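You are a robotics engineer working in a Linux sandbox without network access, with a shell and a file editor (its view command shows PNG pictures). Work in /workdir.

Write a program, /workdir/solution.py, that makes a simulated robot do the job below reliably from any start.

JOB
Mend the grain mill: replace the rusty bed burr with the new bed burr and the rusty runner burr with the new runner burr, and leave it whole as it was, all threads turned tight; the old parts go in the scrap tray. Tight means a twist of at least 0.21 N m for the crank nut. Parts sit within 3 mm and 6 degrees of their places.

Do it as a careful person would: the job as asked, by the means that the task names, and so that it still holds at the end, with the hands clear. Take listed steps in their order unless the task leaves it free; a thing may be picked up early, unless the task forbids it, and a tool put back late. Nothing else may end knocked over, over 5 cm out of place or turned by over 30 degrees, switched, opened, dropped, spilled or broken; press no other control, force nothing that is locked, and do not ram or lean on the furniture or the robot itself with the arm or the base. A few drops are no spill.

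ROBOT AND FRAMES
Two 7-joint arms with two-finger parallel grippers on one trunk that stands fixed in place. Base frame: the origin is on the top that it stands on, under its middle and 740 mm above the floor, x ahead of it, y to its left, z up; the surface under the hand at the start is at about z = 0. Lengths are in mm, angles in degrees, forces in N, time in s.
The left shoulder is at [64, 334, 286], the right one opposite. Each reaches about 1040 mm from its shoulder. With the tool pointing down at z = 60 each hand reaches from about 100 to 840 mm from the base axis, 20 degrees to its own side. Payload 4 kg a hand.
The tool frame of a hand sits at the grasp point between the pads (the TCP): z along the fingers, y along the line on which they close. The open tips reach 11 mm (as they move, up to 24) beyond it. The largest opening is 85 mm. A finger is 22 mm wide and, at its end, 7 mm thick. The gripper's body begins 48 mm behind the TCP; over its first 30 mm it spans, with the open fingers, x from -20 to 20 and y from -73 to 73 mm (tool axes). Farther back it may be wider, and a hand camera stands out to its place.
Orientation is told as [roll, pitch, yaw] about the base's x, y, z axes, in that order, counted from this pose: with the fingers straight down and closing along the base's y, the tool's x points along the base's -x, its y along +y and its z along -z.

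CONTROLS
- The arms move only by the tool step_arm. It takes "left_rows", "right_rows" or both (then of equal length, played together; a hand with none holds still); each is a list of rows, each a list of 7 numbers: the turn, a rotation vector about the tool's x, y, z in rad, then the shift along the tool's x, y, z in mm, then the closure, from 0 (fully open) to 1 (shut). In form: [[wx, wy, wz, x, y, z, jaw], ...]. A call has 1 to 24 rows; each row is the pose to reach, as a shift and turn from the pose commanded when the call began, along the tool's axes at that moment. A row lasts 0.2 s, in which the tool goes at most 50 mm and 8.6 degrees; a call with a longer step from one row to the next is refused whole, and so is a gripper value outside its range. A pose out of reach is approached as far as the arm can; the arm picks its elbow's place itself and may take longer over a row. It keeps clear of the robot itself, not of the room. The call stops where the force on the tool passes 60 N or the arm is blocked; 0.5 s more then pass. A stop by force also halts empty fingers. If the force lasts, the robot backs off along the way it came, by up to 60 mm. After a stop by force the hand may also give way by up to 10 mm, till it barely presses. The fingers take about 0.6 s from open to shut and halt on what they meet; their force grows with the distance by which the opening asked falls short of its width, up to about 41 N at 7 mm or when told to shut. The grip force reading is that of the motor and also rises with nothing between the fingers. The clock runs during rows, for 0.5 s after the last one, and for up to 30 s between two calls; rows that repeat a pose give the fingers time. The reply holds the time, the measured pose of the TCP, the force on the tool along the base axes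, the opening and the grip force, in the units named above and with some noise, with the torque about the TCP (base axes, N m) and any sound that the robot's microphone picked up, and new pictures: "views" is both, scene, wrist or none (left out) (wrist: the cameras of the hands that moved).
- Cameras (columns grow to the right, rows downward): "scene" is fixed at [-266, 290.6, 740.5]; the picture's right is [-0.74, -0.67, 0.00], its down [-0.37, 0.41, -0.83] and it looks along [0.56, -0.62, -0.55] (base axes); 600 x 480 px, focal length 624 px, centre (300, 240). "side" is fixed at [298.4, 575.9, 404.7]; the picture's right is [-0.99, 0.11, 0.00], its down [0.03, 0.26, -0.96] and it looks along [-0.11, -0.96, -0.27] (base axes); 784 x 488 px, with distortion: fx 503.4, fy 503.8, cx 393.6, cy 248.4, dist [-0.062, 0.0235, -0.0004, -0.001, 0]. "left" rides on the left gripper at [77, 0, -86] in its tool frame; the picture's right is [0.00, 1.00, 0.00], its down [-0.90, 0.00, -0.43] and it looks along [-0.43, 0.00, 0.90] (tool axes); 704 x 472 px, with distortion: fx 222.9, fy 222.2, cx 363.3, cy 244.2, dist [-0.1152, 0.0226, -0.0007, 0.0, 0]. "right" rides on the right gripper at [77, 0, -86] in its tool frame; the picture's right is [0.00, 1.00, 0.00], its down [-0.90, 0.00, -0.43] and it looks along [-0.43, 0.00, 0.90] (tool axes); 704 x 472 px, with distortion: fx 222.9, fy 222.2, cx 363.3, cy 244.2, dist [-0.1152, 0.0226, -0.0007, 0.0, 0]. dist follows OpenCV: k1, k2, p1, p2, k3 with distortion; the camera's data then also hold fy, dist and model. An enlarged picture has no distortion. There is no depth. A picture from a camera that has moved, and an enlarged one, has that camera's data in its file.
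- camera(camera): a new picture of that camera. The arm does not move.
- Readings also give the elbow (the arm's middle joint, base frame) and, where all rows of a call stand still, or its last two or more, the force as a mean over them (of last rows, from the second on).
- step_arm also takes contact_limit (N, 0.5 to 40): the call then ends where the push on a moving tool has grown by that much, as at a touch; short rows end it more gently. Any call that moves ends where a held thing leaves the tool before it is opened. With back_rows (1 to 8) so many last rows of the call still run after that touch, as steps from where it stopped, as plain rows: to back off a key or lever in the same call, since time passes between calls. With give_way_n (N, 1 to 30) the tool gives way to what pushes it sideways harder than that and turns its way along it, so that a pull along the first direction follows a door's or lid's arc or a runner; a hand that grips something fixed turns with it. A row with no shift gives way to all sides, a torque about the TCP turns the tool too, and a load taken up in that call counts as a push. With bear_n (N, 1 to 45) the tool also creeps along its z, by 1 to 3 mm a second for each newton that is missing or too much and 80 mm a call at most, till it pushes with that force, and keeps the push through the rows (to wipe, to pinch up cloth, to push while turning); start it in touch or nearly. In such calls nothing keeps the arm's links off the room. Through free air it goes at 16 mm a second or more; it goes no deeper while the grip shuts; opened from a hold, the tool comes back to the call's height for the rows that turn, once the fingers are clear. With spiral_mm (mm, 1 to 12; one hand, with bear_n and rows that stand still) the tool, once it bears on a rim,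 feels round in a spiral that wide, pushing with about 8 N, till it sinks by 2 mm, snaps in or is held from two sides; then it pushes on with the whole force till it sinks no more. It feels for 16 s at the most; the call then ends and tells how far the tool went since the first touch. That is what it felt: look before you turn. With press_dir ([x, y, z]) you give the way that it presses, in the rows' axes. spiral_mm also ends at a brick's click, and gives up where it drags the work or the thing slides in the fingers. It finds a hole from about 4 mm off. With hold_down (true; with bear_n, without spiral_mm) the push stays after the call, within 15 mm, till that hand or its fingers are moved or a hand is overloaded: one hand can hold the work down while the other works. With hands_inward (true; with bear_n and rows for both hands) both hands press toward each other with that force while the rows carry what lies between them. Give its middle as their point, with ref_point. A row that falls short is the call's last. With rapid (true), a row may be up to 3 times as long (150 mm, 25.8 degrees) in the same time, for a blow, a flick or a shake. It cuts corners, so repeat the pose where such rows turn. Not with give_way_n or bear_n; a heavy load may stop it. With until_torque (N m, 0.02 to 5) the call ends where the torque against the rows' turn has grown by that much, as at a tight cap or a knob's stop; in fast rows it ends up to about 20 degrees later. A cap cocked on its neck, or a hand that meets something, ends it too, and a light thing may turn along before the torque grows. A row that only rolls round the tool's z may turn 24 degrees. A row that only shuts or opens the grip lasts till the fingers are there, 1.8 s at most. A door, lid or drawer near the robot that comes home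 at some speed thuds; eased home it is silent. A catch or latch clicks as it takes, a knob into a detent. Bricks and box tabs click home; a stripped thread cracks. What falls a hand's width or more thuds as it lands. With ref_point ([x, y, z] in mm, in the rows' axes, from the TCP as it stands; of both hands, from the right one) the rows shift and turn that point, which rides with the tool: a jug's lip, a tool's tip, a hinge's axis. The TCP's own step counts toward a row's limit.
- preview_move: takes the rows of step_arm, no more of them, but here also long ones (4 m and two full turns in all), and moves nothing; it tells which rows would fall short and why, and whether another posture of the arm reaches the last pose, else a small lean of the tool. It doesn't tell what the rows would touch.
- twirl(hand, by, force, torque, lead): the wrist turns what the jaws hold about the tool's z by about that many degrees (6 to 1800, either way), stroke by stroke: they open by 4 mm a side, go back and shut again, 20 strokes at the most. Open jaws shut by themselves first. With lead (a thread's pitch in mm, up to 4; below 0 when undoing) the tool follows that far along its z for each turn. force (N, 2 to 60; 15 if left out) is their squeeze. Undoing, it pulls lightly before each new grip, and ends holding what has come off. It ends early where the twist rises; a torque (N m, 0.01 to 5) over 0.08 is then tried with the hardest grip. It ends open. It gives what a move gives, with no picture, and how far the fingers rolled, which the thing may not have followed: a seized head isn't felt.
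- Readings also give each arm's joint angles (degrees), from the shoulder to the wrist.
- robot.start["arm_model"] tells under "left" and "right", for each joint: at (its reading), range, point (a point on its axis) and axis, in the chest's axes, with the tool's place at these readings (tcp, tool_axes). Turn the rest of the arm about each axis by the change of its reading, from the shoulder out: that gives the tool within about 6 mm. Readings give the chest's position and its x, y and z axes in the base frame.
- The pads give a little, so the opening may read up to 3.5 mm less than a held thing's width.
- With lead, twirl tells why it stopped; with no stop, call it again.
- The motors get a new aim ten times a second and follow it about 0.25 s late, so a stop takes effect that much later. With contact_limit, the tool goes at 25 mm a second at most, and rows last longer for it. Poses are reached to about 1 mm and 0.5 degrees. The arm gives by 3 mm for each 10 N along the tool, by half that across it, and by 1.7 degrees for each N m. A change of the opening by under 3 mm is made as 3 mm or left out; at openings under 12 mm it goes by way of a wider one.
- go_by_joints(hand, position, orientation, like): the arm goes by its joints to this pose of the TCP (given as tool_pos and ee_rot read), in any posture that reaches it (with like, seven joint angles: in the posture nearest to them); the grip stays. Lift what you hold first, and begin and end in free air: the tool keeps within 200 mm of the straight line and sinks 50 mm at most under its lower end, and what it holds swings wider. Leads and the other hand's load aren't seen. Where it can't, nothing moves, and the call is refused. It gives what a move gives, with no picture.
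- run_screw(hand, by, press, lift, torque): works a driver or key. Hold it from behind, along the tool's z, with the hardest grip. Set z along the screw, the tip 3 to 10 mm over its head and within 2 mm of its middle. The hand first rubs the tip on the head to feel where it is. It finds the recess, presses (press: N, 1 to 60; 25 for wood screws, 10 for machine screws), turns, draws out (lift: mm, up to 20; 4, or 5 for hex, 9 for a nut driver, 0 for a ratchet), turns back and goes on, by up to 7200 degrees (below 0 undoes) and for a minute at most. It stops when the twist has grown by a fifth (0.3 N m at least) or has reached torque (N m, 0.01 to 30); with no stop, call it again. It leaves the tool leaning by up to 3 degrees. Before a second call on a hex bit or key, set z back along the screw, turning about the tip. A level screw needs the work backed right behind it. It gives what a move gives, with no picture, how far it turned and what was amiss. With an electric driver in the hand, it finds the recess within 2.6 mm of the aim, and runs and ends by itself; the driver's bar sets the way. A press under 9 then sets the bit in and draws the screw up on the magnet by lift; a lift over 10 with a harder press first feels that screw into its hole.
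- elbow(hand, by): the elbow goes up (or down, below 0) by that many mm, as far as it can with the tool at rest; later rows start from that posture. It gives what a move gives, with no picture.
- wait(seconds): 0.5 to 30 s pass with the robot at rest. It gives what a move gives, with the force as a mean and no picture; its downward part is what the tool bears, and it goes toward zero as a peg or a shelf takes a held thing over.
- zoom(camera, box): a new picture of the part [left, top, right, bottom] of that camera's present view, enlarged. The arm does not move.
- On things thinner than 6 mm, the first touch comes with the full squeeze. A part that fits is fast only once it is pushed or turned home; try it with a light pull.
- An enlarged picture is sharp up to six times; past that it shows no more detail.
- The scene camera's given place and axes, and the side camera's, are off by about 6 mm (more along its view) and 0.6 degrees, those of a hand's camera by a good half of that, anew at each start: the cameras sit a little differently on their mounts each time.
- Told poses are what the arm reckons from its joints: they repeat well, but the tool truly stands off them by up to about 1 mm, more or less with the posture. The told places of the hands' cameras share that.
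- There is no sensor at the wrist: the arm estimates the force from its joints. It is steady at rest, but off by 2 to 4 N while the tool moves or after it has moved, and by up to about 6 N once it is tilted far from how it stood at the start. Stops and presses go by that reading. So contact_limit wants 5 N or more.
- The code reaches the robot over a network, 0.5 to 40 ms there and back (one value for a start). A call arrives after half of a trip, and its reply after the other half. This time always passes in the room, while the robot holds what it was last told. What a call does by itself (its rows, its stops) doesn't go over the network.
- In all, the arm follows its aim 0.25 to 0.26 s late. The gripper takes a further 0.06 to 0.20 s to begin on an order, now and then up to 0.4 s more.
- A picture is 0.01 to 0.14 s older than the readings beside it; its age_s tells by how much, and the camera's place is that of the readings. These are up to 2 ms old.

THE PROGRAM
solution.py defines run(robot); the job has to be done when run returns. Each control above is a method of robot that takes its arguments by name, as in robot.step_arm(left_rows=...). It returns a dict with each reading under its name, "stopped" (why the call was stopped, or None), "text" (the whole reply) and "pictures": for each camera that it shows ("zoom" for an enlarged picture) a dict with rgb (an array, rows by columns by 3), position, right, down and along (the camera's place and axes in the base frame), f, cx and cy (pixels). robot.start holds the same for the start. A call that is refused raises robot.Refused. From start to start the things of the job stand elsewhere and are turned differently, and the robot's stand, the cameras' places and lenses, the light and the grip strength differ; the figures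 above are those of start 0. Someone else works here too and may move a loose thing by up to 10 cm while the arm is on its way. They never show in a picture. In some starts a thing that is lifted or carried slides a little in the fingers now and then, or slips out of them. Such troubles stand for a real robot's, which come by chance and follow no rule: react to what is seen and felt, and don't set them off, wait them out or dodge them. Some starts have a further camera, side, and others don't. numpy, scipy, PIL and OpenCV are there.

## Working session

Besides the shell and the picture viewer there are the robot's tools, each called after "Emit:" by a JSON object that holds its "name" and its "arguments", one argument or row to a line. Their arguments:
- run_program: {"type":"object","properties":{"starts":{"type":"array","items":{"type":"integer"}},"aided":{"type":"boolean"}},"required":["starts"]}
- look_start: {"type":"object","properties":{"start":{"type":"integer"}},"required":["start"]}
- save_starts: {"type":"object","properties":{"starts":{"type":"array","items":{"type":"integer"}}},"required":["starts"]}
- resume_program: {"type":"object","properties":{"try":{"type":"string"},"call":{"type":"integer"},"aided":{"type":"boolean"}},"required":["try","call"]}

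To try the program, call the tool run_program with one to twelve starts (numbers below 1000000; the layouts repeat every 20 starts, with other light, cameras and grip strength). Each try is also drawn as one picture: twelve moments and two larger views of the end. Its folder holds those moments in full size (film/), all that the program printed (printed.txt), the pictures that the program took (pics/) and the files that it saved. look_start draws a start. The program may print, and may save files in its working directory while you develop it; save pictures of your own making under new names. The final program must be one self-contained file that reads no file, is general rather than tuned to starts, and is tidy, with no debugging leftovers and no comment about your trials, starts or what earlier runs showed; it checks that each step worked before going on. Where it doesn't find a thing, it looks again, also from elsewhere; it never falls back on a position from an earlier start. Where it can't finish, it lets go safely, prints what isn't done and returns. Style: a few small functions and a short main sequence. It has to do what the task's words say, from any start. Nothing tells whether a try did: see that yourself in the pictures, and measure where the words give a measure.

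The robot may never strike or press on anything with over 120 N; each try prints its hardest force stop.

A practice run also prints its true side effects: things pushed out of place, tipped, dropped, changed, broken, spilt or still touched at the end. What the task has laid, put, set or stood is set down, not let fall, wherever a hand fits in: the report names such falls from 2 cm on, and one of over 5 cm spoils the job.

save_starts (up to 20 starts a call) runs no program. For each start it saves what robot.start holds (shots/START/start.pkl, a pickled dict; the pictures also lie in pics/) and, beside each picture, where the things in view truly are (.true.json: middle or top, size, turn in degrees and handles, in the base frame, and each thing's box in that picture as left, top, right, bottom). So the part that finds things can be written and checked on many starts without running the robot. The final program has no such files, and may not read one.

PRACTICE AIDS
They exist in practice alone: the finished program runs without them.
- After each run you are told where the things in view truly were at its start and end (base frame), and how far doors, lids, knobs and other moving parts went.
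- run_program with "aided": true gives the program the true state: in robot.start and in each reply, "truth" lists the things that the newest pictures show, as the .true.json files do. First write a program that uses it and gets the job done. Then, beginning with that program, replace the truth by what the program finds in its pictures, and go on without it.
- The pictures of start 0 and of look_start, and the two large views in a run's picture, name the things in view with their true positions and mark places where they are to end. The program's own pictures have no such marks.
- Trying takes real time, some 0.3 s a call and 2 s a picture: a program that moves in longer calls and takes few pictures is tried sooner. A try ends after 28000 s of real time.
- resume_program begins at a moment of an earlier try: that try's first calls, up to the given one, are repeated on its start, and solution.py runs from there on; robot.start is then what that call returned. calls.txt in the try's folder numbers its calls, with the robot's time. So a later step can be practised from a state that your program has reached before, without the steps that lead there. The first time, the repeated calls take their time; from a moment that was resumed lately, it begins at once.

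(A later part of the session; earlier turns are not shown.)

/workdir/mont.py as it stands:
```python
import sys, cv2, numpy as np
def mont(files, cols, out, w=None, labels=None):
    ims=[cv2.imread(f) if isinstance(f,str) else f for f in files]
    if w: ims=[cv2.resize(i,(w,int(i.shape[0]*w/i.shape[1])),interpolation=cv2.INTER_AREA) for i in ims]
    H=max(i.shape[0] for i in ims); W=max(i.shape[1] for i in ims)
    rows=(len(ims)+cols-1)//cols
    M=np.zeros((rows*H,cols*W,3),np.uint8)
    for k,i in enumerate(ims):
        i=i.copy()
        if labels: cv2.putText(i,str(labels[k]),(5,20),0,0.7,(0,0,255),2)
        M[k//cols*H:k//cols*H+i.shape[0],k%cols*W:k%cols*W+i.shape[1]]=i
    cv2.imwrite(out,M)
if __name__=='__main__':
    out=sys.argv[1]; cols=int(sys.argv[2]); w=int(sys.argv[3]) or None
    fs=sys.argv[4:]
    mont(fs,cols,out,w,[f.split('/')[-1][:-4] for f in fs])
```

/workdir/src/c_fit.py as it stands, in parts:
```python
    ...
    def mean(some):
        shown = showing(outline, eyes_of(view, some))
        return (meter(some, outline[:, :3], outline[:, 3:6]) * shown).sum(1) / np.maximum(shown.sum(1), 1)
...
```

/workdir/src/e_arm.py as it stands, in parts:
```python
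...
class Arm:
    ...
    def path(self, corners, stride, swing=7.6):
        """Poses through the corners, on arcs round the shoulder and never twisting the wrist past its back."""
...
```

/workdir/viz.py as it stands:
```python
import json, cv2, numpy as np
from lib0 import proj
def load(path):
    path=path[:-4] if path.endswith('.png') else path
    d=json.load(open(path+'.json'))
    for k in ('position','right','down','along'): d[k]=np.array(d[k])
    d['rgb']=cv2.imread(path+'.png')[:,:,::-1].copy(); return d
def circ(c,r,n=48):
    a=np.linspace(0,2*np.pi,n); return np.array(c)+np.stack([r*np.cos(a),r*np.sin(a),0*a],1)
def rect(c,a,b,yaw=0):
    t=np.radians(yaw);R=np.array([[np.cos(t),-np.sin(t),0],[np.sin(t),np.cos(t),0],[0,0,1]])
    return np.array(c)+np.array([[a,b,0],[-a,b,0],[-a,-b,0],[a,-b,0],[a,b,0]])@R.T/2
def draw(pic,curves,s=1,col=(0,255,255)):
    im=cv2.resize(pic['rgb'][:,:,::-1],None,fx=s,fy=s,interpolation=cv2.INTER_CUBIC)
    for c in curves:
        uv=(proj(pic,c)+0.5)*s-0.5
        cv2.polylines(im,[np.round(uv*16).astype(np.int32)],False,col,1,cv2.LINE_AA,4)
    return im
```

```bash
cd /workdir; cat src/g_handle.py
```

```text
# ---------------------------------------------------------------- finding and taking a part

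GOOD_FIT = 0.25     # of an outline where the part is expected
SURE_FIT = 0.29     # of a part that may lie anyhow, or not be there at all


def sight(arm, part, guess, span, turn=None):
    """Fit a part's outline to a close picture: its score and pose."""
    view = arm.zoom(apply(guess, part.outline[:, :3]), span + 4)
    if view is None:
        return 0.0, guess
    score, found = fit(view, part.outline, guess, span, min(part.period / 2, 45 if turn is None else turn))
    LOG("sight", part.name, "%.2f" % score, P(found), TRUE(part))  # DEV
    OVER(view, part.outline, found, part.name + " %.2f" % score, guess, arm)  # DEV
    return score, found


def check_hold(arm):
    """See how the held part sits, as it may have slid down between the fingers; tells whether it shows."""
    part, guess = arm.part, arm.tool @ arm.hold
    view = arm.zoom(apply(guess, part.outline[:, :3]), 12)
    fits = [fit(view, part.outline, shifted(guess, -drop * UP), 6) for drop in np.arange(0, 10, 1.5)]
    worth = [score - 0.02 * (guess - found)[2, 3] - min(gap(guess, found) / 10, 0.4) ** 2 for score, found in fits]
    score, found = fit(view, part.outline, fits[np.argmax(worth)][1], 1.5, min(part.period / 2, 6))
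    LOG("hold", part.name, "%.2f" % score, np.round((found - guess)[:3, 3], 1), np.round(worth, 2), TRUE(part))  # DEV
    OVER(view, part.outline, found, part.name + " %.2f" % score, guess, arm)  # DEV
    if score > GOOD_FIT:
        arm.hold = np.linalg.inv(arm.tool) @ found
    return score > GOOD_FIT


def likely_place(bench, part, views, tried):
    """The best patch of the part's colour and size, on the table or on the mill: its score, middle and floor."""
    allowed = beside(np.dstack([GRID_X, GRID_Y]), bench.fixtures()).min(2) > 8
    for other in bench.parts:
        if other.colour == part.colour and not other.missing:
            allowed &= ~around(other.pose, 35)
    found, on_mill = [], around(bench.mill, 90)
    for floor, region in ((0, ~around(bench.mill, 70)), (PLATE_Z, on_mill), (160, on_mill)):
        z, outside = floor + part.middle[2] + 5, 1.8 * part.radius
        marks = [(part.colour, z, ring(0, 0.8 * part.radius), 1), (part.colour, z, ring(outside, outside + 12), -1)]
        for point in tried:
            region = region & ~around(pose(point), 30 * (abs(point[2] - z) < 40))
        score, where = match(views, marks, allowed=allowed & region, agree=2)
        found.append((score, where[:3, 3] + z * UP, floor))
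    return max(found, key=lambda place: place[0])


def teeth(views, bed):
    """How plainly the top of a bed burr at this pose shows its 24 teeth; middling if no view faces it."""
    rings = apply(bed, np.array([unit(np.arange(360)).T * radius + 12 * UP for radius in (19, 21, 23, 25)]))
    shades = [np.log(view.sample(view.rgb, view.project(rings)) + 10).mean((0, 2))
              for view in views if (view.position - bed[:3, 3]) @ bed[:3, 2] > 70]
    return max((abs(np.fft.rfft(shade))[22:27].max() for shade in shades), default=1.5)


def settled(bench, part, where, views):
    """A fitted pose, set straight where the part must be lying flat or sitting on the spindle."""
    if part in (bench.old_bed, bench.new_bed):
        ways = (where, where @ part.handles[1].foot)
        LOG("teeth", [(round(lean_of(way)), round(teeth(views, way), 1)) for way in ways])  # DEV
        where = min(ways, key=lean_of) if part is bench.old_bed else max(ways, key=partial(teeth, views))
    if lean_of(where) < 7:
        where = pose(where[:3, 3], yaw_of(where if part.period else part.pose))
        if bench.on_spindle(where):
            where[:2, 3] = bench.mill[:2, 3]
    drop = min(np.array([0, 18, PLATE_Z, part.seat_z]) - part.underside(where), key=abs)
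    return shifted(where, drop * (abs(drop) < 3) * UP)


def examine(bench, part, point, floor):
    """Look at a point from three sides; tells whether the part lies there, in whatever attitude."""
    arm, views = bench.left, []
    park(bench, bench.right)
    for _ in range(3):
        if hover(bench, arm, point, views):
            views += filter(None, [arm.zoom(point[None], np.linalg.norm(part.shell - part.middle, axis=1).max() + 30)])
    if len(views) < 2:
        return False
    score, found = fit_freely(views, part, point, floor)
    EXAMINED(bench, part, point, floor, views, score, found)  # DEV
    if score > SURE_FIT and beside(apply(found, part.middle), bench.fixtures()).min() > 8:
        part.pose, part.missing = settled(bench, part, found, views), False
    return not part.missing


def search(bench, part):
    """Look for a part where it was last believed to be, then round the mill, then all over the table."""
    arm, last, views, tried = bench.left, part.pose[:3, 3] * [1, 1, 0], [], []
    seat = (apply(bench.seat(part), part.middle) + 8 * UP, part.seat_z)
    park(bench, bench.right)
    if gap(part.pose, bench.mill) < 30 and examine(bench, part, *seat):
        return
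    for point in (last, bench.mill[:3, 3], *(arm.from_polar(*lookout)[:3, 3] * [1, 1, 0] for lookout in LOOKOUTS)):
        for _ in range(2):
            hover(bench, arm, point, views[-1:])
            views.append(arm.look())
            SEARCHED(bench, part, views[-1])  # DEV
        for _ in range(2):
            score, place, floor = likely_place(bench, part, views, tried)
            LOG("likely", part.name, "%.2f" % score, np.round(place), TRUE(part))  # DEV
            if score < 0.3:
                break
            if examine(bench, part, place, floor):
                return
            tried.append(place)
    if not examine(bench, part, *seat):
        raise Hopeless(f"the {part.name} was not found")


def comforts(bench, arm, part, width, poses, grips):
    """How well each grip (columns) suits taking or leaving a part at each of these equally high poses (rows)."""
    poses, floor = np.array(poses), part.underside(poses[0])
    return np.vstack([bench.comfort(arm, part, width, (some[:, None] @ grips).reshape(-1, 4, 4), floor).reshape(len(some), -1)
                      for some in np.array_split(poses, len(poses) // 50 + 1)])


def plan_grip(bench, arm, part, width, grips, goals):
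    """The best grip by which a part can be taken and left at one of the goals, or None."""
    taking = comforts(bench, arm, part, width, [part.pose], grips)[0]
    grips, taking = grips[taking > 0], taking[taking > 0]
    if not len(grips) or not goals:
        return None
    ends, leaving = np.array(goals)[:, None] @ grips, comforts(bench, arm, part, width, goals, grips)
    LOG("plan", part.name, arm.side, "grips", len(grips), "pairs", (leaving > 0).sum())  # DEV
    scores = (leaving > 0) * (np.minimum(taking, leaving) + 0.2 * (taking + leaving))
    at = best_in_reach(bench, arm, scores, np.broadcast_to(part.pose @ grips, ends.shape), ends)
    return None if at is None else grips[at[1]]


def clasp(arm, part, width):
    """Shut the fingers on a part; tells whether it is held."""
    arm.grip(width - 10)
    if not arm.feels(width):
        return False
    arm.part, arm.width, arm.hold = part, width, np.linalg.inv(arm.tool) @ part.pose
    return True


def close_on(arm, part, width, grip):
    """Come down round a part and grip it; tells whether it is held."""
    tool = part.pose @ grip
    touched = arm.move(tool, stride=5, contact_limit=8)
    if not touched or arm.tool[2, 3] < tool[2, 3] + 3:
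        arm.settle(shifted(tool, (arm.tool[2, 3] + 1.5 - tool[2, 3]) * touched * UP))
        if clasp(arm, part, width):
            arm.hold[1, 3] = np.linalg.inv(grip)[1, 3]
            return True
        arm.grip(width + 16)
    arm.refused.append(tool)
    arm.rise(part.height + 20)
    return False


def lift_clear(bench, arm):
    """Raise the held part off the spindle or whatever it lies on."""
    where = arm.tool @ arm.hold
    rise = TIP_Z + 10 - where[2, 3] if bench.on_spindle(where) else 30
    if rise > 3 and arm.rise(rise):
        raise Failed(f"the {arm.part.name} is stuck")


def take(bench, arm, part, handle, tilts, goals):
    """Pick a part up so that it can be left at one of the goals; tells whether the arm can."""
    for _ in range(4):
        grip = plan_grip(bench, arm, part, handle.width, handle.grips(tilts=tilts), goals)
        if grip is None:
            return False
        known, seated = part.pose, bench.on_spindle(part.pose)
        across, height = (known @ grip)[:3, 1], max(TIP_Z + 20 - known[2, 3] - handle.tip_z, 30) if seated else 80
        above = pose(height * (UP - across[2] * across))
        arm.opening = handle.width + 16
        travel(bench, arm, above @ known @ grip)
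        score, found = sight(arm, part, known, *((3, 8) if seated else (12, 45) if lean_of(known) < 5 else (5, 4)))
        if score > GOOD_FIT:
            part.pose = shifted(found, known[:3, 3] - found[:3, 3]) if seated else found
        elif not seated and lean_of(known) < 5:
            part.lose(known, "is not where it was")
        if gap(known, part.pose) < 8 and abs(wrap(yaw_of(known) - yaw_of(part.pose))) < 10:
            arm.move(above @ part.pose @ grip)
            if close_on(arm, part, handle.width, grip):
                lift_clear(bench, arm)
                return True
    part.lose(part.pose, "could not be gripped")


def let_go(arm, rise):
    part, arm.part = arm.part, None
    part.pose = arm.tool @ arm.hold
    arm.grip(arm.width + 16)
    arm.rise(rise)


def free_fingers(arm):
    """Set down whatever is between the fingers right where it is, open them and draw back."""
    arm.part, arm.slipped = None, False
    arm.grip(arm.opening)
    if arm.read("grip_width") > arm.opening + 2:
        arm.move(shifted(arm.tool, (20 - arm.tool[2, 3]) * UP), stride=5, contact_limit=6)
    arm.grip(arm.width + 16)
    arm.rise(80)


# ---------------------------------------------------------------- laying a part down

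UPRIGHT = (np.eye(4),)
NEAREST, NEARBY, ANYWHERE = 0, 15, 50   # by how much a spot may be worse than the best


def ways_up(bench, part, where):
    """The attitudes in which to put down a part that lies so: a quarter turn nearer to upright, or else the same."""
    spins = range(0, 360, 180 if part is bench.crank else 60)
    sides = [pose([0, 0, 0], roll=90) @ pose([0, 0, 0], spin) for spin in spins]
    same = [shifted(where, -where[:3, 3])]
    return [sides, same] if lean_of(where) > 150 else [UPRIGHT, same] if lean_of(where) > 45 else [UPRIGHT]


def free_room(bench, part, points):
    """Level distance from a 2-D array of points to all that is not known to be bare table."""
    bare = cv2.distanceTransform(bench.bare.astype(np.uint8), cv2.DIST_L2, 5) * CELL
    cells = ((points[..., :2] - [GRID_X.min(), GRID_Y.min()]) / CELL).astype(np.float32)
    return np.minimum(cv2.remap(bare, cells, None, cv2.INTER_NEAREST), beside(points, bench.obstacles(part)).min(2))


def free_spots(bench, arm, part, size, spread):
    """Bare spots near the mill, off the way to the tray, where this arm and the left one work with ease."""
    spots = np.dstack([GRID_X, GRID_Y, 0 * GRID_X])[::10, ::10].reshape(-1, 3)
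    shunned = bench.fixtures() + (placed(bench.tray, TRAY_SOLIDS) if bench.tray is not None else [])
    room = np.min([free_room(bench, part, spots[None])[0], beside(spots, shunned).min(1) - 35, spots[:, 0] - 40], 0)
    spots, room = spots[room > size + 14], room[room > size + 14]
    if not len(spots):
        raise Failed(f"there is no room for the {part.name}")
    grips = part.handles[0].grips(headings=range(0, 360, 20), tilts=part.tilts[-1:] if arm is bench.left else (0, 20))
    ease = [np.sort(comforts(bench, hand, part, part.handles[0].width, [*map(pose, spots)], grips))[:, -5:].mean(1)
            for hand in {arm, bench.left}]
    worth = 1.5 * np.min(ease, 0) + np.minimum(room - size, 40) / 2 - np.linalg.norm(spots - bench.mill[:3, 3], axis=1) / 12
    chosen = []
    for k in np.argsort(-worth):
        if worth[k] >= worth.max() - spread and all(np.linalg.norm(spots[k] - spot) > 80 for spot in chosen):
            chosen.append(spots[k])
    return chosen[:14]


def onward_ease(bench, part, poses):
    """How well the left hand can go on with a part from each of these poses: to mount it or to turn it further up."""
    if lean_of(poses[0]) < 45:
        handle = part.handles[0]
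        return comforts(bench, bench.left, part, handle.width, poses, handle.grips(tilts=part.tilts[-1:])).max(1)
    goals, ease = free_places(bench, bench.left, part, ways_up(bench, part, poses[0])[0], ANYWHERE), np.zeros(len(poses))
    for handle in part.handles:
        grips = handle.grips()
        leaving = comforts(bench, bench.left, part, handle.width, goals, grips).max(0)
        taking = comforts(bench, bench.left, part, handle.width, poses, grips[leaving > 0])
        ease = np.maximum(ease, np.minimum(taking, leaving[leaving > 0]).max(1, initial=0))
    return np.minimum(ease, 25)


def free_places(bench, arm, part, attitudes=UPRIGHT, spread=NEAREST):
    """Poses for a part on the table, from which the left hand can take it again and go on with it."""
    size = 40 if lean_of(attitudes[0]) > 45 or part is bench.crank else part.radius
    turns = [pose([0, 0, 0], yaw) @ attitude for attitude in attitudes for yaw in range(0, 360, 20)]
    hulls = carried(np.array(turns), part.shell)
    offsets = (hulls.min(1) + hulls.max(1) * [1, 1, 0]) / [2, 2, 1]
    goals = np.array([shifted(turn, spot - offset) for spot in free_spots(bench, arm, part, size, spread)
                      for turn, offset in zip(turns, offsets)])
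    ease = onward_ease(bench, part, goals) - 99 * (free_room(bench, part, carried(goals, part.shell[::2])).min(1) < 10)
    return list(goals[ease >= min(0.7 * ease.max(), ease.max())])


def tray_places(bench, part):
    """Poses in the tray: its far end for the tall runner, any free spot for the bed."""
    if bench.tray is None:
        raise Hopeless("the scrap tray was not found")
    away = np.sign((bench.tray[:3, 3] - bench.left.shoulder) @ bench.tray[:3, 0])
    along = (32, 55) if part is bench.old_runner else (-55, -40, -20, 40, 55)
    spots = apply(bench.tray, np.array([[away * u, v, 4] for u in along for v in (0, -16, 16)]))
    spots = spots[beside(spots, bench.obstacles(part)).min(1) > part.radius + 9]
    return [pose(spot, yaw) for spot in spots for yaw in range(0, 360, 30)]


def best_goal(bench, arm, *choices):
    """The goal at which the arm can best leave what it holds, from the first list that has one."""
    for goals in filter(None, choices):
        tools = np.array(goals) @ np.linalg.inv(arm.hold)
        scores = bench.comfort(arm, arm.part, arm.width, tools, arm.part.underside(goals[0]) - 1)
        at = best_in_reach(bench, arm, scores, tools)
        if at is not None:
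            return goals[at[0]]
    raise Failed(f"the {arm.part.name} cannot be brought to its place")


def stand_off(bench, arm, goal, z, back):
    """Hold the part at a height, short of its goal where there is room, so that the camera sees both."""
    tool = shifted(goal, (z - arm.part.underside(goal)) * UP) @ np.linalg.inv(arm.hold)
    tools = np.array([shifted(tool, -back * k * unit(tool_angles(tool)[0])) for k in (1, 0.7, 0.4, 0)])
    room = np.minimum(clearance(tools, hand_balls(arm.width), bench.obstacles(arm.part)), 4 * arm.reach(tools))
    travel(bench, arm, tools[(np.minimum(room, 20) * arm.trust(tools).round()).argmax()])


def lower(bench, arm, goal):
    """Set the held part down at a goal; tells whether nothing was in the way."""
    part, tipped = arm.part, lean_of(arm.part.pose) > 45
    travel(bench, arm, shifted(goal @ np.linalg.inv(arm.hold), 40 * UP))
    if not tipped:
        check_hold(arm)
    tool = goal @ np.linalg.inv(arm.hold)
    arm.move(shifted(tool, -8 * UP), stride=5, contact_limit=6)
    LOG("set down at", P(arm.tool @ arm.hold), "short %.1f" % (arm.tool[2, 3] - tool[2, 3]))  # DEV
    if arm.tool[2, 3] > tool[2, 3] + 9:
        arm.refused.append(tool)
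        arm.rise(40)
        return False
    let_go(arm, 70)
    score, part.pose = sight(arm, part, goal, 10, 10)
    part.missing = tipped or score < GOOD_FIT
    if part.missing and not examine(bench, part, apply(goal, part.middle), 0):
        part.lose(goal, "is not where it was put")
    return True


def looks_bare(bench, arm, goal):
    """Look past the held part at its goal; a hand that leans far cannot see it and has to feel."""
    if abs(tool_angles(goal @ np.linalg.inv(arm.hold))[1]) > 40 or lean_of(goal) > 45:
        return True
    stand_off(bench, arm, goal, 110, arm.part.radius + 14)
    view, spot = arm.look(), apply(goal, arm.part.core[None]) * [1, 1, 0]
    LOG("spot wood %.2f black %.2f" % (view.shows("wood", spot).mean(), view.shows("black", spot).mean()))  # DEV
    return (view.shows("wood", spot) + view.shows("black", spot)).mean() > 0.4     # the hand and the crank are black


def lay_aside(bench, arm, *choices):
    """Put the held part on the table, at a goal from the first list that has one in reach."""
    goal = best_goal(bench, arm, *choices)
    if not looks_bare(bench, arm, goal) or not lower(bench, arm, goal):
        bench.bare &= ~around(goal, 40)
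        raise Failed(f"something lies where the {arm.part.name} was to go")


def lay_in_tray(bench, arm):
    """See where the tray stands now, and set the held part down in it."""
    for z, back in ((140, 110), (250, 140)):
        stand_off(bench, arm, best_goal(bench, arm, tray_places(bench, arm.part)), z, back)
        view = arm.look()
        score, tray = fit(view, TRAY_RIM, bench.tray, 105, 15)
        steel = view.shows("steel", apply(tray, TRAY_RIM[None, :, :3] * 0.7)).mean()
        LOG("tray again %.2f steel %.2f" % (score, steel), P(tray))  # DEV
        if score > 0.3 and steel > 0.3:
            bench.tray = tray
            if lower(bench, arm, best_goal(bench, arm, tray_places(bench, arm.part))):
                return
    raise Failed("no free place was found in the scrap tray")


# ---------------------------------------------------------------- putting a part on the spindle

def seats(bench, part):
    """Where a part may go; the crank has to suit the runner's square as it stands."""
    if part is bench.crank:
        return [bench.seat(part) @ pose([0, 0, 0], wrap(yaw_of(bench.new_runner.pose) - part.yaw, 90))]
    step = 10 if part is bench.nut else part.period or 360
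    return [bench.seat(part) @ pose([0, 0, 0], yaw) for yaw in range(0, 360, step)]


def aim(bench, arm, goal):
    """Measure the held part against the spindle's tip: the tool pose that puts it at its goal."""
    part = arm.part
    stand_off(bench, arm, goal, TIP_Z + 10, part.radius + 14)
    if not check_hold(arm):
        raise Failed(f"the {part.name} has shifted in the fingers")
    tip = pose(bench.mill[:3, 3] + TIP_Z * UP)
    view = arm.zoom(tip[None, :3, 3], 14)
    score, tip = fit(view, TIP, tip, 2.5)
    LOG("tip %.2f" % score, np.round(tip[:2, 3] - bench.mill[:2, 3], 2))  # DEV
    if score > 0.4:
        goal = shifted(goal, (tip[:3, 3] - goal[:3, 3]) * [1, 1, 0])
    return goal @ np.linalg.inv(arm.hold)


def press_down(arm, force, rows=None, **options):
    down = (-UP @ arm.tool[:3, :3]).tolist()
    arm.step(rows or arm.rows([arm.tool] * 5), bear_n=force, press_dir=down, **options)


def swung(arm, yaw):
    """The tool pose that turns the held part about its own axis."""
    middle = (arm.tool @ arm.hold)[:3, 3]
    return pose(middle, yaw) @ pose(-middle) @ arm.tool


def slide_on(bench, arm, tool):
    """Lower the held part along the spindle to this tool pose; tells whether it got there."""
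    def short():
        return arm.tool[2, 3] - tool[2, 3]
    above = shifted(tool, short() * UP)
    arm.move(above, stride=20)
    arm.settle(above)
    for _ in range(4):
        arm.move(shifted(arm.tool, -(short() + 4) * UP), stride=5, contact_limit=8)
        LOG("short %.1f" % short())  # DEV
        if short() < 1.5:
            return True
        before = short()
        press_down(arm, 10, spiral_mm=2.5)
        LOG("after spiral short %.1f" % short())  # DEV
        if short() > before - 2 and arm.part.period:
            press_down(arm, 8, arm.rows([swung(arm, yaw) for yaw in (1.5, 3, 4.5, 3, 0, -1.5, -3, -4.5, -3, 0)]))
            LOG("after wiggle short %.1f" % short())  # DEV
        if short() < 1.5 or short() > before - 2:
            return short() < 4.5    # whatever could catch it lies higher than that
    return False


def put_on(bench, arm, rest=0.0):
    """Put the held part on the spindle, down to rest above its seat."""
    for _ in range(2):
        goal = best_goal(bench, arm, seats(bench, arm.part))
        if slide_on(bench, arm, shifted(aim(bench, arm, goal), rest * UP)):
            return
        lift_clear(bench, arm)
    raise Failed(f"the {arm.part.name} does not go on")


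def square_up(arm):
    """Turn the seated part that is still held to how it was."""
    score, found = sight(arm, arm.part, arm.tool @ arm.hold, 3, 8)
    off = wrap(arm.part.yaw + 1 - yaw_of(found), arm.part.period)
    if score > GOOD_FIT and abs(off) > 1.5:
        arm.move(swung(arm, off), stride=5)
```

```bash
cd /workdir; cat src/h_job.py src/a_dev.py; cat build.py
```

```text
# ---------------------------------------------------------------- the crank nut

PITCH = 1.25
THREAD = 7.5        # how far the nut rises till it is off
STROKE = 170.0


def nut_rise(bench):
    return max(bench.nut.pose[2, 3] - bench.nut.seat_z, 0)


def nut_grip(bench, turn):
    """The grip on the nut with the hand turned from straight ahead."""
    heading = bearing(bench.mill[:3, 3] - bench.left.shoulder) + turn - yaw_of(bench.nut.pose)
    return bench.nut.handles[0].grips(headings=[heading], tilts=[0])[0]


def roll(arm, angle, rise, **options):
    """Roll the hand clockwise about its own axis."""
    count = int(abs(angle) / 24) + 1
    jaw = 1 - arm.opening / 85
    return arm.step([[0, 0, np.radians(angle) * k / count, 0, 0, -rise * k / count, jaw] for k in range(1, count + 1)], **options)


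def stroke(bench, angle, **options):
    """Take the nut anew and turn it along its thread, clockwise by angle; tells whether it was stopped."""
    arm, nut, turn = bench.left, bench.nut, np.sign(angle) * STROKE / 2
    width, grip = nut.handles[0].width, nut_grip(bench, turn)
    if arm.part:
        arm.part = None
        arm.grip(width + 10)
        roll(arm, arm.polar(arm.tool)[3] - turn, (nut.pose @ grip)[2, 3] - arm.tool[2, 3])
        arm.settle(nut.pose @ grip)
        held = clasp(arm, nut, width)
    else:
        arm.opening = width + 16
        travel(bench, arm, shifted(nut.pose @ grip, 35 * UP))
        held = close_on(arm, nut, width, grip)
    if not held:
        nut.lose(nut.pose, "is not on the spindle")
    rise = nut_rise(bench)
    stopped = roll(arm, angle, max(-PITCH * angle / 360, -rise), **options)
    rise = np.clip(rise - PITCH * (turn - arm.polar(arm.tool)[3]) / 360, 0, THREAD)
    nut.pose = shifted(bench.seat(nut), rise * UP)
    LOG("rise %.2f" % rise)  # DEV
    return stopped


def comes_free(arm):
    """Try the held nut with a light pull."""
    tool, before = arm.tool, arm.read("contact_force")[2]
    arm.move(shifted(tool, 4 * UP), shifted(tool, 4 * UP))
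    LOG("pull %.1f" % (arm.read("contact_force")[2] - before))  # DEV
    if arm.read("contact_force")[2] - before > -5:
        return True
    arm.move(tool)
    return False


def unscrew(bench):
    for _ in range(28):
        stroke(bench, -STROKE)
        if nut_rise(bench) > THREAD - 0.01 and comes_free(bench.left):
            return lift_clear(bench, bench.left)
    raise Failed("the crank nut does not come off")


def is_tight(bench):
    """Turn the held nut on till the fingers slide round it, then measure the twist that it bears."""
    arm = bench.left
    stroke(bench, 45)
    arm.part, arm.opening = None, 45.0
    arm.call("twirl", hand=arm.side, by=90, force=60, torque=0.27, lead=PITCH)
    tight = "torque asked" in (arm.reading["stopped"] or "")
    arm.rise(40)
    return tight


def screw_on(bench):
    for _ in range(28):
        near = nut_rise(bench) < 1.5
        stopped = stroke(bench, STROKE, **({"until_torque": 0.35} if near else {}))
        if (stopped or nut_rise(bench) == 0) and is_tight(bench):
            bench.nut.pose = bench.seat(bench.nut)
            return
    raise Failed("the crank nut does not get tight")


# ---------------------------------------------------------------- the steps of the job

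def fetch(bench, part):
    """Bring a part, with either hand and any grip, nearer to standing where the left hand takes it well."""
    spreads = (ANYWHERE,) if lean_of(part.pose) > 45 else (NEARBY, ANYWHERE)
    for (arm, other), spread in product(((bench.left, bench.right), (bench.right, bench.left)), spreads):
        park(bench, other)
        for attitudes in ways_up(bench, part, part.pose):
            goals = free_places(bench, arm, part, attitudes, spread)
            if any(take(bench, arm, part, handle, handle.tilts, goals) for handle in part.handles):
                return lay_aside(bench, arm, goals)
    raise Failed(f"the {part.name} is out of reach")


def pick_up(bench, part, goals):
    """Get a part into the left hand so that it can be left at one of the goals."""
    for _ in range(7):
        park(bench, bench.right)
        if lean_of(part.pose) < 5 and take(bench, bench.left, part, part.handles[0], part.tilts, goals):
            return
        fetch(bench, part)
    raise Failed(f"the {part.name} cannot be taken as it must")


def take_off(bench, part):
    """Take a part off the mill and stand it on the table."""
    for _ in range(7):
        if lean_of(part.pose) < 5 and part.pose[2, 3] < 3:
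            return
        if not bench.on_spindle(part.pose):
            fetch(bench, part)
            continue
        goals = free_places(bench, bench.left, part)
        if part is bench.nut:
            unscrew(bench)
        else:
            pick_up(bench, part, goals)
        lay_aside(bench, bench.left, goals)
    raise Failed(f"the {part.name} does not stand on the table")


def scrap(bench, part):
    """Put a part into the tray."""
    goals = tray_places(bench, part)
    if (abs(part.hull(np.linalg.inv(bench.tray) @ part.pose)[:, :2]) > [101, 61]).any():
        pick_up(bench, part, goals)
        lay_in_tray(bench, bench.left)


def mount(bench, part):
    """Put a part on its seat in the mill."""
    arm = bench.left
    pick_up(bench, part, seats(bench, part))
    put_on(bench, arm)
    if part is bench.crank:
        square_up(arm)
    let_go(arm, TIP_Z + 20 - part.seat_z - part.handles[0].tip_z)
    seat = pose(bench.seat(part)[:3, 3], yaw_of(part.pose))
    score, found = sight(arm, part, seat, 3, 8)
    part.pose = pose(seat[:3, 3], yaw_of(found))
    if score < GOOD_FIT:
        part.lose(seat, "is not on its seat")


def fasten(bench, nut):
    """Put the nut on the spindle and turn it tight."""
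    if not bench.on_spindle(nut.pose):
        pick_up(bench, nut, seats(bench, nut))
        put_on(bench, bench.left, THREAD)
        nut.pose = shifted(bench.seat(nut), THREAD * UP)
    screw_on(bench)


def empty_hands(bench):
    """After a mishap, put down whatever is held."""
    for arm in (bench.left, bench.right):
        if arm.slipped:
            free_fingers(arm)
        elif arm.part and bench.on_spindle(arm.tool @ arm.hold) and arm.part.underside(arm.tool @ arm.hold) < TIP_Z:
            part = arm.part
            part.pose, part.missing = arm.tool @ arm.hold, True
            free_fingers(arm)
        elif arm.part:
            ways = ways_up(bench, arm.part, arm.part.pose)
            lay_aside(bench, arm, *(free_places(bench, arm, arm.part, way, spread) for way in ways for spread in (NEARBY, ANYWHERE)))


def persist(bench, action, *parts):
    """Do a step, starting it anew after a mishap."""
    for attempt in range(7):
        try:
            empty_hands(bench)
            if any(part.missing for part in parts):
                search(bench, *parts)
            elif attempt and bench.mill is not None:
                park(bench, bench.left)
            return action(bench, *parts)
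        except Failed as mishap:
            print(mishap)
            LOG("MISHAP", mishap)  # DEV
    raise Hopeless("it keeps going wrong")


def give_up(bench):
    """Put down whatever is held and draw the hands back."""
    try:
        empty_hands(bench)
    except (Failed, Hopeless):
        for arm in (bench.left, bench.right):
            if arm.part or arm.slipped:
                free_fingers(arm)


def run(robot):
    bench = Bench(Arm(robot, "left"), Arm(robot, "right"))
    steps = [(take_off, bench.nut), (take_off, bench.crank), (take_off, bench.hopper),
             (scrap, bench.old_runner), (scrap, bench.old_bed),
             (mount, bench.new_bed), (mount, bench.new_runner),
             (mount, bench.hopper), (mount, bench.crank), (fasten, bench.nut)]
    try:
        persist(bench, survey)
        while steps:
            STAGE(bench, *steps[0])  # DEV
            persist(bench, *steps[0])
            steps.pop(0)
            bench.left.refused.clear()
        bench.left.rise(60)
        EXTRA(bench.left)  # DEV
        print("the mill is mended")
    except Hopeless as trouble:
        print(f"{trouble}; not done:", ", ".join(f"{action.__name__} {part.name}" for action, part in steps))
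        EXTRA(bench.left)  # DEV
        give_up(bench)
    print("t", bench.left.reading["t"])  # DEV
import time, pickle
_T0 = time.time(); _LOG = open("log.txt", "w"); _TRUTH = {}; _N = [0, 0]; _LAST = [None]; _FREE = []
def LOG(*a): print(*a, file=_LOG, flush=True)
def P(m): return "(%.1f %.1f %.1f y%.1f l%.1f)" % (*m[:3, 3], yaw_of(m), lean_of(m))
def LOGCALL(arm, control, a):
    r = arm.reading; g = lambda k: r[arm.side + "_" + k]; _N[0] += 1
    opt = " ".join(f"{k}={v}" for k, v in a.items() if k in ("contact_limit", "bear_n", "spiral_mm", "until_torque", "give_way_n"))
    ex = " | ".join(l for l in r["text"].split("\n") if not l.startswith(("left_", "right_", "chest", "t:", "left joints", "right joints", "stopped")))
    n = len(a.get(arm.side + "_rows", []))
    LOG("  #%d [%d] t%.1f" % (_N[0], time.time() - _T0, r["t"]), arm.side[0], control[:5], n, opt, "p", g("tool_pos"), "r", g("ee_rot"), "F", g("contact_force"), "Tz", g("wrist_torque")[2], "w", g("grip_width"), "gf", g("finger_force"), "q", [int(v) for v in g("joint angles")], (r["stopped"] or "")[:90], ex[:300])
def LOGPIC(arm, r):
    _N[0] += 1; _LAST[0] = r.get("truth")
    for t in r.get("truth") or []:
        if t and "centre" in t: _TRUTH[t["name"]] = t
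def TRUE(part):
    t = _TRUTH.get({"hopper": "mill hopper", "crank": "mill crank"}.get(part.name, part.name), None)
    if not t: return ""
    c = np.array(t["centre"], float) - [0, 0, part.height / 2]
    if part.name == "crank": c -= 41 * unit(t["yaw"])
    return "TRUE (%.1f %.1f %.1f y%.0f l%.0f)" % (*c, t["yaw"], t["tilt"])
def SAVE(n, a): cv2.imwrite(n, a.astype(np.uint8) * 255)
def OVER(view, outline, where, text, guess, arm):
    pickle.dump(dict(picture={k: v for k, v in view.picture.items() if k != "rgb"}, mount=arm.mount, guess=guess, found=where, text=text, tool=arm.tool, hold=arm.hold if arm.part else None, truth=_LAST[0]), open("s%03d.pkl" % _N[0], "wb"))
    im = U8(view.picture)["rgb"][:, :, ::-1].copy(); _N[1] += 1
    for u in view.project(apply(where, outline[:, :3])): cv2.circle(im, tuple(int(x) for x in np.round(np.clip(u, -99, 9999) * 16)), 20, (255, 255, 0), -1, cv2.LINE_AA, 4)
    cv2.putText(im, "#%d %s" % (_N[0], text), (5, im.shape[0] - 10), 0, 0.8, (255, 255, 255), 2)
    cv2.imwrite("o%03d.jpg" % _N[0], im)
    LOG("      pic #%d" % _N[0], "mount", np.round(view.position - view.picture["position"], 2).tolist())
def EXTRA(arm):
    for cam in (arm.side, "scene"):
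        r = arm.robot.camera(camera=cam); LOGPIC(arm, r)
    LOG("EXTRA #%d" % _N[0], [(n, t["centre"], t["yaw"], t["tilt"]) for n, t in _TRUTH.items() if n.split()[0] in ("mill", "new", "rusty", "crank")])
def STAGE(bench, action, part):
    LOG("=====", action.__name__, part.name, "after call", _N[0], "t", bench.left.reading["t"])
    state = dict(mill=bench.mill, tray=bench.tray, bare=bench.bare, others=bench.others, mount=bench.left.mount, parts=[(p.pose, p.yaw) for p in bench.parts])
    pickle.dump(state, open("state_%s_%s.pkl" % (action.__name__, part.name.replace(" ", "_")), "wb"))
def EXAMINED(bench, part, point, floor, views, score, found):
    LOG("examined", part.name, "%.2f" % score, np.round(point), P(found) if views else None, "middle", np.round(apply(found, part.height / 2 * UP)) if views else None, _TRUTH.get({"hopper": "mill hopper", "crank": "mill crank"}.get(part.name, part.name)))
    pickle.dump(dict(pictures=[U8(v.picture) for v in views], mount=bench.left.mount, point=point, floor=floor, name=part.name, found=found, score=score, truth=dict(_TRUTH), mill=bench.mill), open("e%03d.pkl" % _N[0], "wb"))
    ims = []
    for v in views:
        im = U8(v.picture)["rgb"][:, :, ::-1].copy()
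        for u in v.project(apply(found, part.outline[:, :3])): cv2.circle(im, tuple(int(x) for x in np.round(np.clip(u, -99, 9999) * 16)), 24, (255, 255, 0), -1, cv2.LINE_AA, 4)
        ims.append(cv2.resize(im, (int(im.shape[1] * 400 / im.shape[0]), 400), interpolation=cv2.INTER_AREA))
    if ims: cv2.imwrite("e%03d.jpg" % _N[0], cv2.putText(np.hstack(ims), "#%d %s %.2f" % (_N[0], part.name, score), (5, 390), 0, 0.8, (255, 255, 255), 2))
def SEARCHED(bench, part, view):
    pickle.dump(dict(picture=U8(view.picture), mount=bench.left.mount, name=part.name, truth=dict(_TRUTH), mill=bench.mill, others=bench.others, tray=bench.tray, parts=[(p.pose, p.missing) for p in bench.parts]), open("w%03d.pkl" % _N[0], "wb"))
def U8(p): return {**p, "rgb": np.clip(p["rgb"] + .5, 0, 255).astype(np.uint8)}
import sys,glob,re
dev=len(sys.argv)>1
out=''
for f in sorted(glob.glob('src/[a-y]_*.py')):
    if f.endswith('_dev.py') and not dev: continue
    out+=open(f).read().rstrip('\n')+'\n\n\n'
if not dev: out=''.join(l for l in out.splitlines(True) if not l.rstrip().endswith('# DEV'))
out=out.rstrip('\n')+'\n'
if len(sys.argv)>2: out+='\n'+open(sys.argv[2]).read()
open('solution.py','w').write(out)
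compile(out,'solution.py','exec'); print(len(out.splitlines()),'lines')
```

```bash
cd /workdir; cat t_cast.py; cat tl.py; cat t_feat2.py; ls; ls runs | tail -15; ls shots | wc -l; ls shots | head -50
```

```text
from tl import *
for d in sorted(glob.glob('runs/01[2-4]_start*')):
    fs=sorted(glob.glob(d+'/pics/*_left.png'))
    if len(fs)<6: continue
    G=[];W=[];F=[]
    for f in fs[:7]:
        rgb=cv2.imread(f)[:,:,::-1].astype(np.float32); r,g,b=np.log(rgb+6).transpose(2,0,1); u,v=r-g,g-b
        body=np.s_[400:470,300:420]; G.append((np.median(u[body]),np.median(v[body]),np.median(g[body])))
        m=(u+v>.45)&(u>.02)&(v>.35)&(v>u)&(rgb.max(2)>90)&(v<1.1)
        W.append((np.median(u[m]),np.median(v[m]),np.percentile(u[m],10))); F.append(colour_maps(rgb.astype(np.uint8))['wood'][m].mean())
    G=np.array(G);W=np.array(W)
    print(d[-3:],'body',np.median(G,0),'+-',G.std(0)[:2],'wood',np.median(W,0),'diff',np.median(W,0)[:2]-np.median(G,0)[:2],'wood map %.2f'%np.mean(F))
# helpers for offline tests: load the sources without running anything
import sys,os,glob,re,pickle,time
sys.path.insert(0,'/workdir')
from viz import load
from stats import truth
os.makedirs('/workdir/tmp/off',exist_ok=True)
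_src=''.join(open(f).read()+'\n\n' for f in sorted(glob.glob('/workdir/src/[a-y]_*.py')))
os.chdir('/workdir/tmp/off'); exec(_src); os.chdir('/workdir')
np.set_printoptions(suppress=True,precision=2,linewidth=200)
def mount_of(d):
    return pickle.load(open(sorted(glob.glob(d+'/state_*.pkl'))[0],'rb'))['mount']
def over(view,outline,where,col=(255,255,0),im=None):
    im=view.rgb[:,:,::-1].copy() if im is None else im
    for u in view.project(apply(where,outline[:,:3])): cv2.circle(im,tuple(int(x) for x in np.round(np.clip(u,-99,9999)*16)),20,col,-1,cv2.LINE_AA,4)
    return im
from t_feat import *
import tl
os.makedirs('tmp/ex2',exist_ok=True)
for f,name,true in records()[int(sys.argv[1])::2]:
    key=f[14:-4]
    if len(sys.argv)>2 and not re.search(sys.argv[2],key+name): continue
    if key in ('106/e088','117/e273'): true=False
    E=pickle.load(open(f,'rb')); V=[View(p,E['mount']) for p in E['pictures']]; part=MK[name](); z=E['point'][2]; t0=time.time()
    floor=E.get('floor',0 if z<70 else 81 if z<130 else part.seat_z)
    s,w=fit_freely(V,part,E['point'],floor); a,b,l=tl._FREE
    pickle.dump(w,open('tmp/ex2/%s.pkl'%key.replace('/','_'),'wb'))
    steps=np.linspace(-2.5,2.5,11); P_=varied(w,[[x,y,0,0,0,0] for x in steps for y in steps])
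    t=E['truth'].get({"hopper":"mill hopper","crank":"mill crank"}.get(name,name)); e=np.linalg.norm(apply(w,np.array([41.*(name=='crank'),0,part.height/2]))-t['centre']) if t else np.nan
    print('T' if (e<8 if t else true) else 'F',key,'%-12s'%name.replace(' burr',''),'l%3.0f z%3.0f'%(lean_of(w),w[2,3]),'L' if w is l[2] else 'R','%.2f |'%s,' '.join('%.2f/l%.0f'%(x[0],lean_of(x[2])) for x in (a,b,l)),'true l%s err %.1f'%(t and t['tilt'],e),'%.0fs'%(time.time()-t0),flush=True)
    ims=[]
    for v in V:
        p,_,sh=all_edges(part,eyes_of(v,w[None])); o=np.c_[p[0][sh[0]],np.zeros((sh.sum(),9))]; im=over(v,o,w); h,wd=im.shape[:2]; m=min(h,wd)
        ims.append(cv2.resize(im[(h-m)//2:(h+m)//2,(wd-m)//2:(wd+m)//2],(330,330),interpolation=cv2.INTER_AREA))
    cv2.imwrite('tmp/ex2/%s.jpg'%key.replace('/','_'),np.hstack(ims))
build.py
calib_test.py
dims.py
ex1.py
ex2.py
ex3.py
ex4.py
ex5.py
ex6.py
lg.py
lgs.sh
lib0.py
lib1.py
mcsum.sh
mockall.sh
mont.py
pics
runs
shots
solution.py
src
start0
stats.py
summ.py
t_cast.py
t_coarse.py
t_dims.py
t_elist.py
t_exam.py
t_face.py
t_fail.py
t_fail2.py
t_feat.py
t_feat2.py
t_fit.py
t_free.py
t_hold.py
t_mc.py
t_mock.py
t_mockdrop.py
t_moved.py
t_plot.py
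t_sight.py
t_slide.py
t_survey.py
t_tmp.py
t_tmp2.py
t_tray.py
t_w.py
tl.py
tmp
viz.py
013_start115
013_start117
013_start119
014_start202
014_start203
014_start204
014_start205
014_start206
014_start208
014_start209
014_start212
014_start214
014_start217
014_start218
014_start220
20
0
1
10
11
12
13
14
15
16
17
18
19
2
3
4
5
6
7
8
9
```

```bash
cd /workdir; cat tmp/f0.txt tmp/f1.txt | cut -c1-220; cat t_survey.py; cat mockall.sh
```

```text
T 101/e058 new runner   l112 z 31 L 0.33 | 0.11/l110 0.08/l0 0.17/l112 true l112 err 1.4 20s
T 101/e212 new runner   l110 z 31 R 0.31 | 0.18/l110 0.07/l0 0.20/l111 true l112 err 1.9 26s
F 101/e284 new runner   l  0 z -0 R 0.17 | 0.08/l0 0.05/l111 0.08/l7 true l112 err 25.8 26s
F 101/e350 new runner   l  0 z  0 R 0.19 | 0.10/l0 0.05/l109 0.09/l12 true l112 err 29.2 20s
F 101/e448 new runner   l  0 z  0 R 0.15 | 0.07/l0 0.05/l90 0.07/l4 true l112 err 30.0 20s
T 103/e158 crank        l  0 z  0 R 0.62 | 0.45/l0 0.22/l163 0.45/l0 true l0 err 2.6 24s
T 103/e245 rusty runner l109 z 31 R 0.43 | 0.29/l109 0.02/l109 0.29/l108 true l109 err 2.4 26s
T 103/e353 new bed      l180 z 12 R 0.63 | 0.43/l0 0.43/l180 0.44/l179 true l0 err 1.4 17s
T 104/e241 new runner   l  0 z  0 R 0.45 | 0.35/l0 0.06/l180 0.36/l1 true l0 err 2.0 20s
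T 104/e319 hopper       l  0 z  0 R 0.45 | 0.34/l0 0.05/l180 0.34/l1 true l0 err 1.5 22s
T 105/e153 crank        l 82 z 15 R 0.47 | 0.30/l82 0.18/l90 0.33/l82 true l82 err 0.8 27s
F 101/e067 new runner   l  0 z  0 R 0.17 | 0.08/l0 0.05/l111 0.08/l2 true l112 err 28.7 18s
T 101/e258 new runner   l112 z 31 L 0.33 | 0.09/l111 0.08/l0 0.19/l112 true l112 err 0.9 26s
F 101/e294 new runner   l 91 z 29 R 0.14 | 0.06/l91 0.04/l111 0.06/l95 true l112 err 562.7 27s
T 101/e439 new runner   l112 z 30 L 0.32 | 0.09/l111 0.07/l0 0.18/l112 true l112 err 1.6 21s
F 103/e128 crank nut    l 72 z 12 L 0.33 | 0.14/l90 0.10/l90 0.20/l72 true l0 err 2418.7 25s
T 103/e187 hopper       l 94 z 39 R 0.46 | 0.34/l94 0.08/l94 0.36/l93 true l93 err 2.1 22s
T 103/e280 rusty bed    l  0 z  0 R 0.57 | 0.39/l0 0.39/l180 0.40/l0 true l180 err 2.2 25s
T 104/e191 new bed      l180 z 12 R 0.61 | 0.42/l180 0.42/l0 0.42/l178 true l0 err 1.2 18s
T 104/e289 hopper       l  0 z  0 R 0.48 | 0.36/l0 0.04/l101 0.37/l0 true l0 err 1.1 22s
F 105/e118 crank        l118 z 17 L 0.41 | 0.21/l73 0.22/l120 0.26/l118 true l60 err 29.1 24s
T 105/e221 rusty runner l  0 z  0 R 0.55 | 0.44/l0 -0.01/l111 0.44/l0 true l0 err 3.2 25s
import sys,os,pickle,glob,time
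sys.path.insert(0,'/workdir')
from stats import truth
from viz import load
from mont import mont
exec(open('solution.py').read())
LOG=print; ims=[]
hover=lambda *a:None
sight=lambda arm,p,g,s:(0,g)
class A:
    def look(s): return V[-1]
SAVE=lambda n,a: ims.append(np.dstack([a.astype(np.uint8)*255]*3))
for s in [int(a) for a in sys.argv[1:]]:
    T=truth(s); t=time.time()
    V=[View(load(f)) for f in sorted(glob.glob(f'runs/007_start{s}/pics/*_left.png')+glob.glob(f'runs/007_start{s}/pics/*_right.png'))]
    b=Bench(A(),None); sc,b.mill=match(V[:4],MILL_MARKS,range(-45,45,9),agree=2); print('==',s,'mill %.2f'%sc,P(b.mill),T['mill hopper']['centre'],T['new bed burr']['centre'])
    b.mill[:2,3]=T['mill hopper']['centre'][:2]
    note_mill(b,V[-5:]); note_table(b,V); print('%.0fs'%(time.time()-t))
mont(ims,4,'tmp/m.png',344)
(python3 t_mock.py 0 1 2 3 4 5 6 7 8 9 > tmp/m1.txt 2>&1 & python3 t_mock.py 10 11 12 13 14 15 16 17 18 19 > tmp/m2.txt 2>&1; wait); cat tmp/m1.txt tmp/m2.txt | grep -v "^t " | paste - - | sed 's/the mill is mended/ok/' | cut -c1-220
```

```bash
cd /workdir; cat > t_cast2.py <<'EOF'
from tl import *
def wood(f):
    rgb=cv2.imread(f)[:,:,::-1].astype(np.float32); r,g,b=np.log(rgb+6).transpose(2,0,1); u,v=r-g,g-b
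    m=(u+v>.5)&(v>.2)&(u>.02)&(rgb.max(2)>60)
    return np.array([np.median(u[m]),np.median(v[m]),m.mean(),np.median(rgb.max(2)[m])])
for d in sorted(glob.glob('runs/01[2-4]_start*')):
    fs=sorted(glob.glob(d+'/pics/*_left.png')); fr=sorted(glob.glob(d+'/pics/*_right.png'))
    if len(fs)<6: continue
    W=np.array([wood(f) for f in fs[:7]])
    print(d[-3:],os.path.basename(fs[0]),W[0],'later',np.median(W[1:],0),'sd',W[:,:2].std(0),'right',wood(fr[0]) if fr else '')
EOF
python3 t_cast2.py
```

```text
102 000_left.png [  0.38   0.52   0.4  145.  ] later [  0.36   0.53   0.43 165.  ] sd [0.02 0.03] right [  0.35   0.52   0.41 167.  ]
103 000_left.png [  0.34   0.52   0.4  152.  ] later [  0.34   0.53   0.39 140.  ] sd [0.   0.01] right [  0.33   0.51   0.41 157.  ]
104 000_left.png [  0.4    0.51   0.41 154.  ] later [  0.38   0.54   0.41 170.5 ] sd [0.01 0.02] right [  0.36   0.51   0.4  181.  ]
105 000_left.png [  0.37   0.51   0.41 180.  ] later [  0.33   0.52   0.4  190.5 ] sd [0.02 0.04] right [  0.34   0.48   0.39 175.  ]
106 000_left.png [  0.42   0.46   0.37 125.  ] later [  0.4    0.53   0.36 156.5 ] sd [0.02 0.06] right [  0.42   0.5    0.37 147.  ]
107 000_left.png [  0.34   0.5    0.36 140.  ] later [  0.33   0.53   0.4  157.  ] sd [0.01 0.02] right [  0.31   0.47   0.38 168.  ]
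108 000_left.png [  0.39   0.5    0.36 132.  ] later [  0.37   0.53   0.39 153.5 ] sd [0.01 0.02] right [  0.36   0.47   0.36 156.  ]
109 000_left.png [  0.4    0.5    0.39 142.  ] later [  0.37   0.53   0.37 171.  ] sd [0.01 0.04] right [  0.36   0.51   0.36 161.  ]
111 000_left.png [  0.38   0.52   0.43 168.  ] later [  0.38   0.55   0.43 150.5 ] sd [0.   0.02] right [  0.36   0.54   0.43 156.  ]
112 000_left.png [  0.35   0.5    0.38 170.  ] later [  0.36   0.5    0.39 160.5 ] sd [0.01 0.02] right [  0.32   0.47   0.39 158.  ]
113 000_left.png [  0.4    0.5    0.39 153.  ] later [  0.38   0.52   0.4  167.  ] sd [0.02 0.01] right [  0.38   0.52   0.4  148.  ]
117 000_left.png [  0.35   0.54   0.43 175.  ] later [  0.35   0.55   0.42 157.  ] sd [0.01 0.01] right [  0.32   0.5    0.39 159.  ]
101 000_left.png [  0.41   0.48   0.43 166.  ] later [  0.4    0.53   0.43 162.5 ] sd [0.01 0.02] right [  0.42   0.56   0.42 177.  ]
103 000_left.png [  0.34   0.52   0.4  152.  ] later [  0.34   0.53   0.39 137.5 ] sd [0.   0.01] right [  0.33   0.51   0.41 157.  ]
104 000_left.png [  0.4    0.51   0.41 154.  ] later [  0.38   0.54   0.41 170.5 ] sd [0.01 0.02] right [  0.36   0.51   0.4  181.  ]
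105 000_left.png [  0.37   0.51   0.41 180.  ] later [  0.33   0.52   0.4  191.  ] sd [0.02 0.04] right [  0.34   0.48   0.39 175.  ]
106 000_left.png [  0.42   0.46   0.37 125.  ] later [  0.4    0.53   0.36 160.  ] sd [0.02 0.06] right [  0.42   0.5    0.37 147.  ]
108 000_left.png [  0.39   0.5    0.36 132.  ] later [  0.37   0.53   0.39 161.  ] sd [0.01 0.02] right [  0.36   0.47   0.36 156.  ]
109 000_left.png [  0.4    0.5    0.39 142.  ] later [  0.37   0.53   0.37 170.  ] sd [0.01 0.04] right [  0.36   0.51   0.36 161.  ]
111 000_left.png [  0.38   0.52   0.43 168.  ] later [  0.38   0.55   0.43 150.5 ] sd [0.   0.02] right [  0.36   0.54   0.43 156.  ]
112 000_left.png [  0.35   0.5    0.38 170.  ] later [  0.36   0.5    0.39 160.5 ] sd [0.01 0.02] right [  0.32   0.47   0.39 158.  ]
115 000_left.png [  0.34   0.5    0.39 139.  ] later [  0.33   0.53   0.39 164.  ] sd [0.01 0.03] right [  0.34   0.48   0.37 160.  ]
117 000_left.png [  0.35   0.54   0.43 175.  ] later [  0.35   0.55   0.42 157.  ] sd [0.01 0.01] right [  0.32   0.5    0.39 159.  ]
119 000_left.png [  0.35   0.49   0.39 151.  ] later [  0.35   0.49   0.4  162.  ] sd [0.01 0.01] right [  0.38   0.53   0.47 195.  ]
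202 000_left.png [  0.41   0.48   0.42 172.  ] later [  0.38   0.5    0.42 193.  ] sd [0.01 0.04] right [  0.38   0.49   0.39 168.  ]
203 000_left.png [  0.36   0.53   0.41 152.  ] later [  0.37   0.55   0.4  145.  ] sd [0.   0.01] right [  0.36   0.52   0.42 173.  ]
204 000_left.png [  0.33   0.47   0.33 144.  ] later [  0.32   0.48   0.36 153.5 ] sd [0.01 0.01] right [  0.33   0.47   0.35 170.  ]
205 000_left.png [  0.36   0.45   0.35 170.  ] later [  0.33   0.47   0.37 181.  ] sd [0.02 0.02] right [  0.35   0.44   0.37 174.  ]
206 000_left.png [  0.33   0.46   0.28 139.  ] later [  0.31   0.46   0.29 144.5 ] sd [0.01 0.01] right [  0.24   0.42   0.23 180.  ]
208 000_left.png [  0.38   0.48   0.37 136.  ] later [  0.36   0.51   0.37 159.  ] sd [0.02 0.02] right [  0.38   0.48   0.36 151.  ]
209 000_left.png [  0.24   0.49   0.25 138.  ] later [  0.23   0.49   0.27 142.5 ] sd [0.01 0.01] right [  0.41   0.56   0.42 170.  ]
212 000_left.png [  0.36   0.48   0.47 196.  ] later [  0.36   0.56   0.44 177.5 ] sd [0.02 0.06] right [  0.32   0.53   0.45 187.  ]
214 000_left.png [  0.36   0.51   0.4  152.  ] later [  0.35   0.53   0.41 160.  ] sd [0.01 0.02] right [  0.36   0.52   0.41 176.  ]
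217 000_left.png [  0.4    0.49   0.43 155.  ] later [  0.38   0.54   0.43 185.  ] sd [0.01 0.05] right [  0.34   0.49   0.41 187.  ]
218 000_left.png [  0.34   0.47   0.38 183.  ] later [  0.35   0.49   0.41 165.5 ] sd [0.02 0.04] right [  0.29   0.47   0.41 205.  ]
220 000_left.png [  0.38   0.51   0.39 177.  ] later [  0.32   0.53   0.4  201.5 ] sd [0.03 0.06] right [  0.36   0.52   0.41 201.  ]
```

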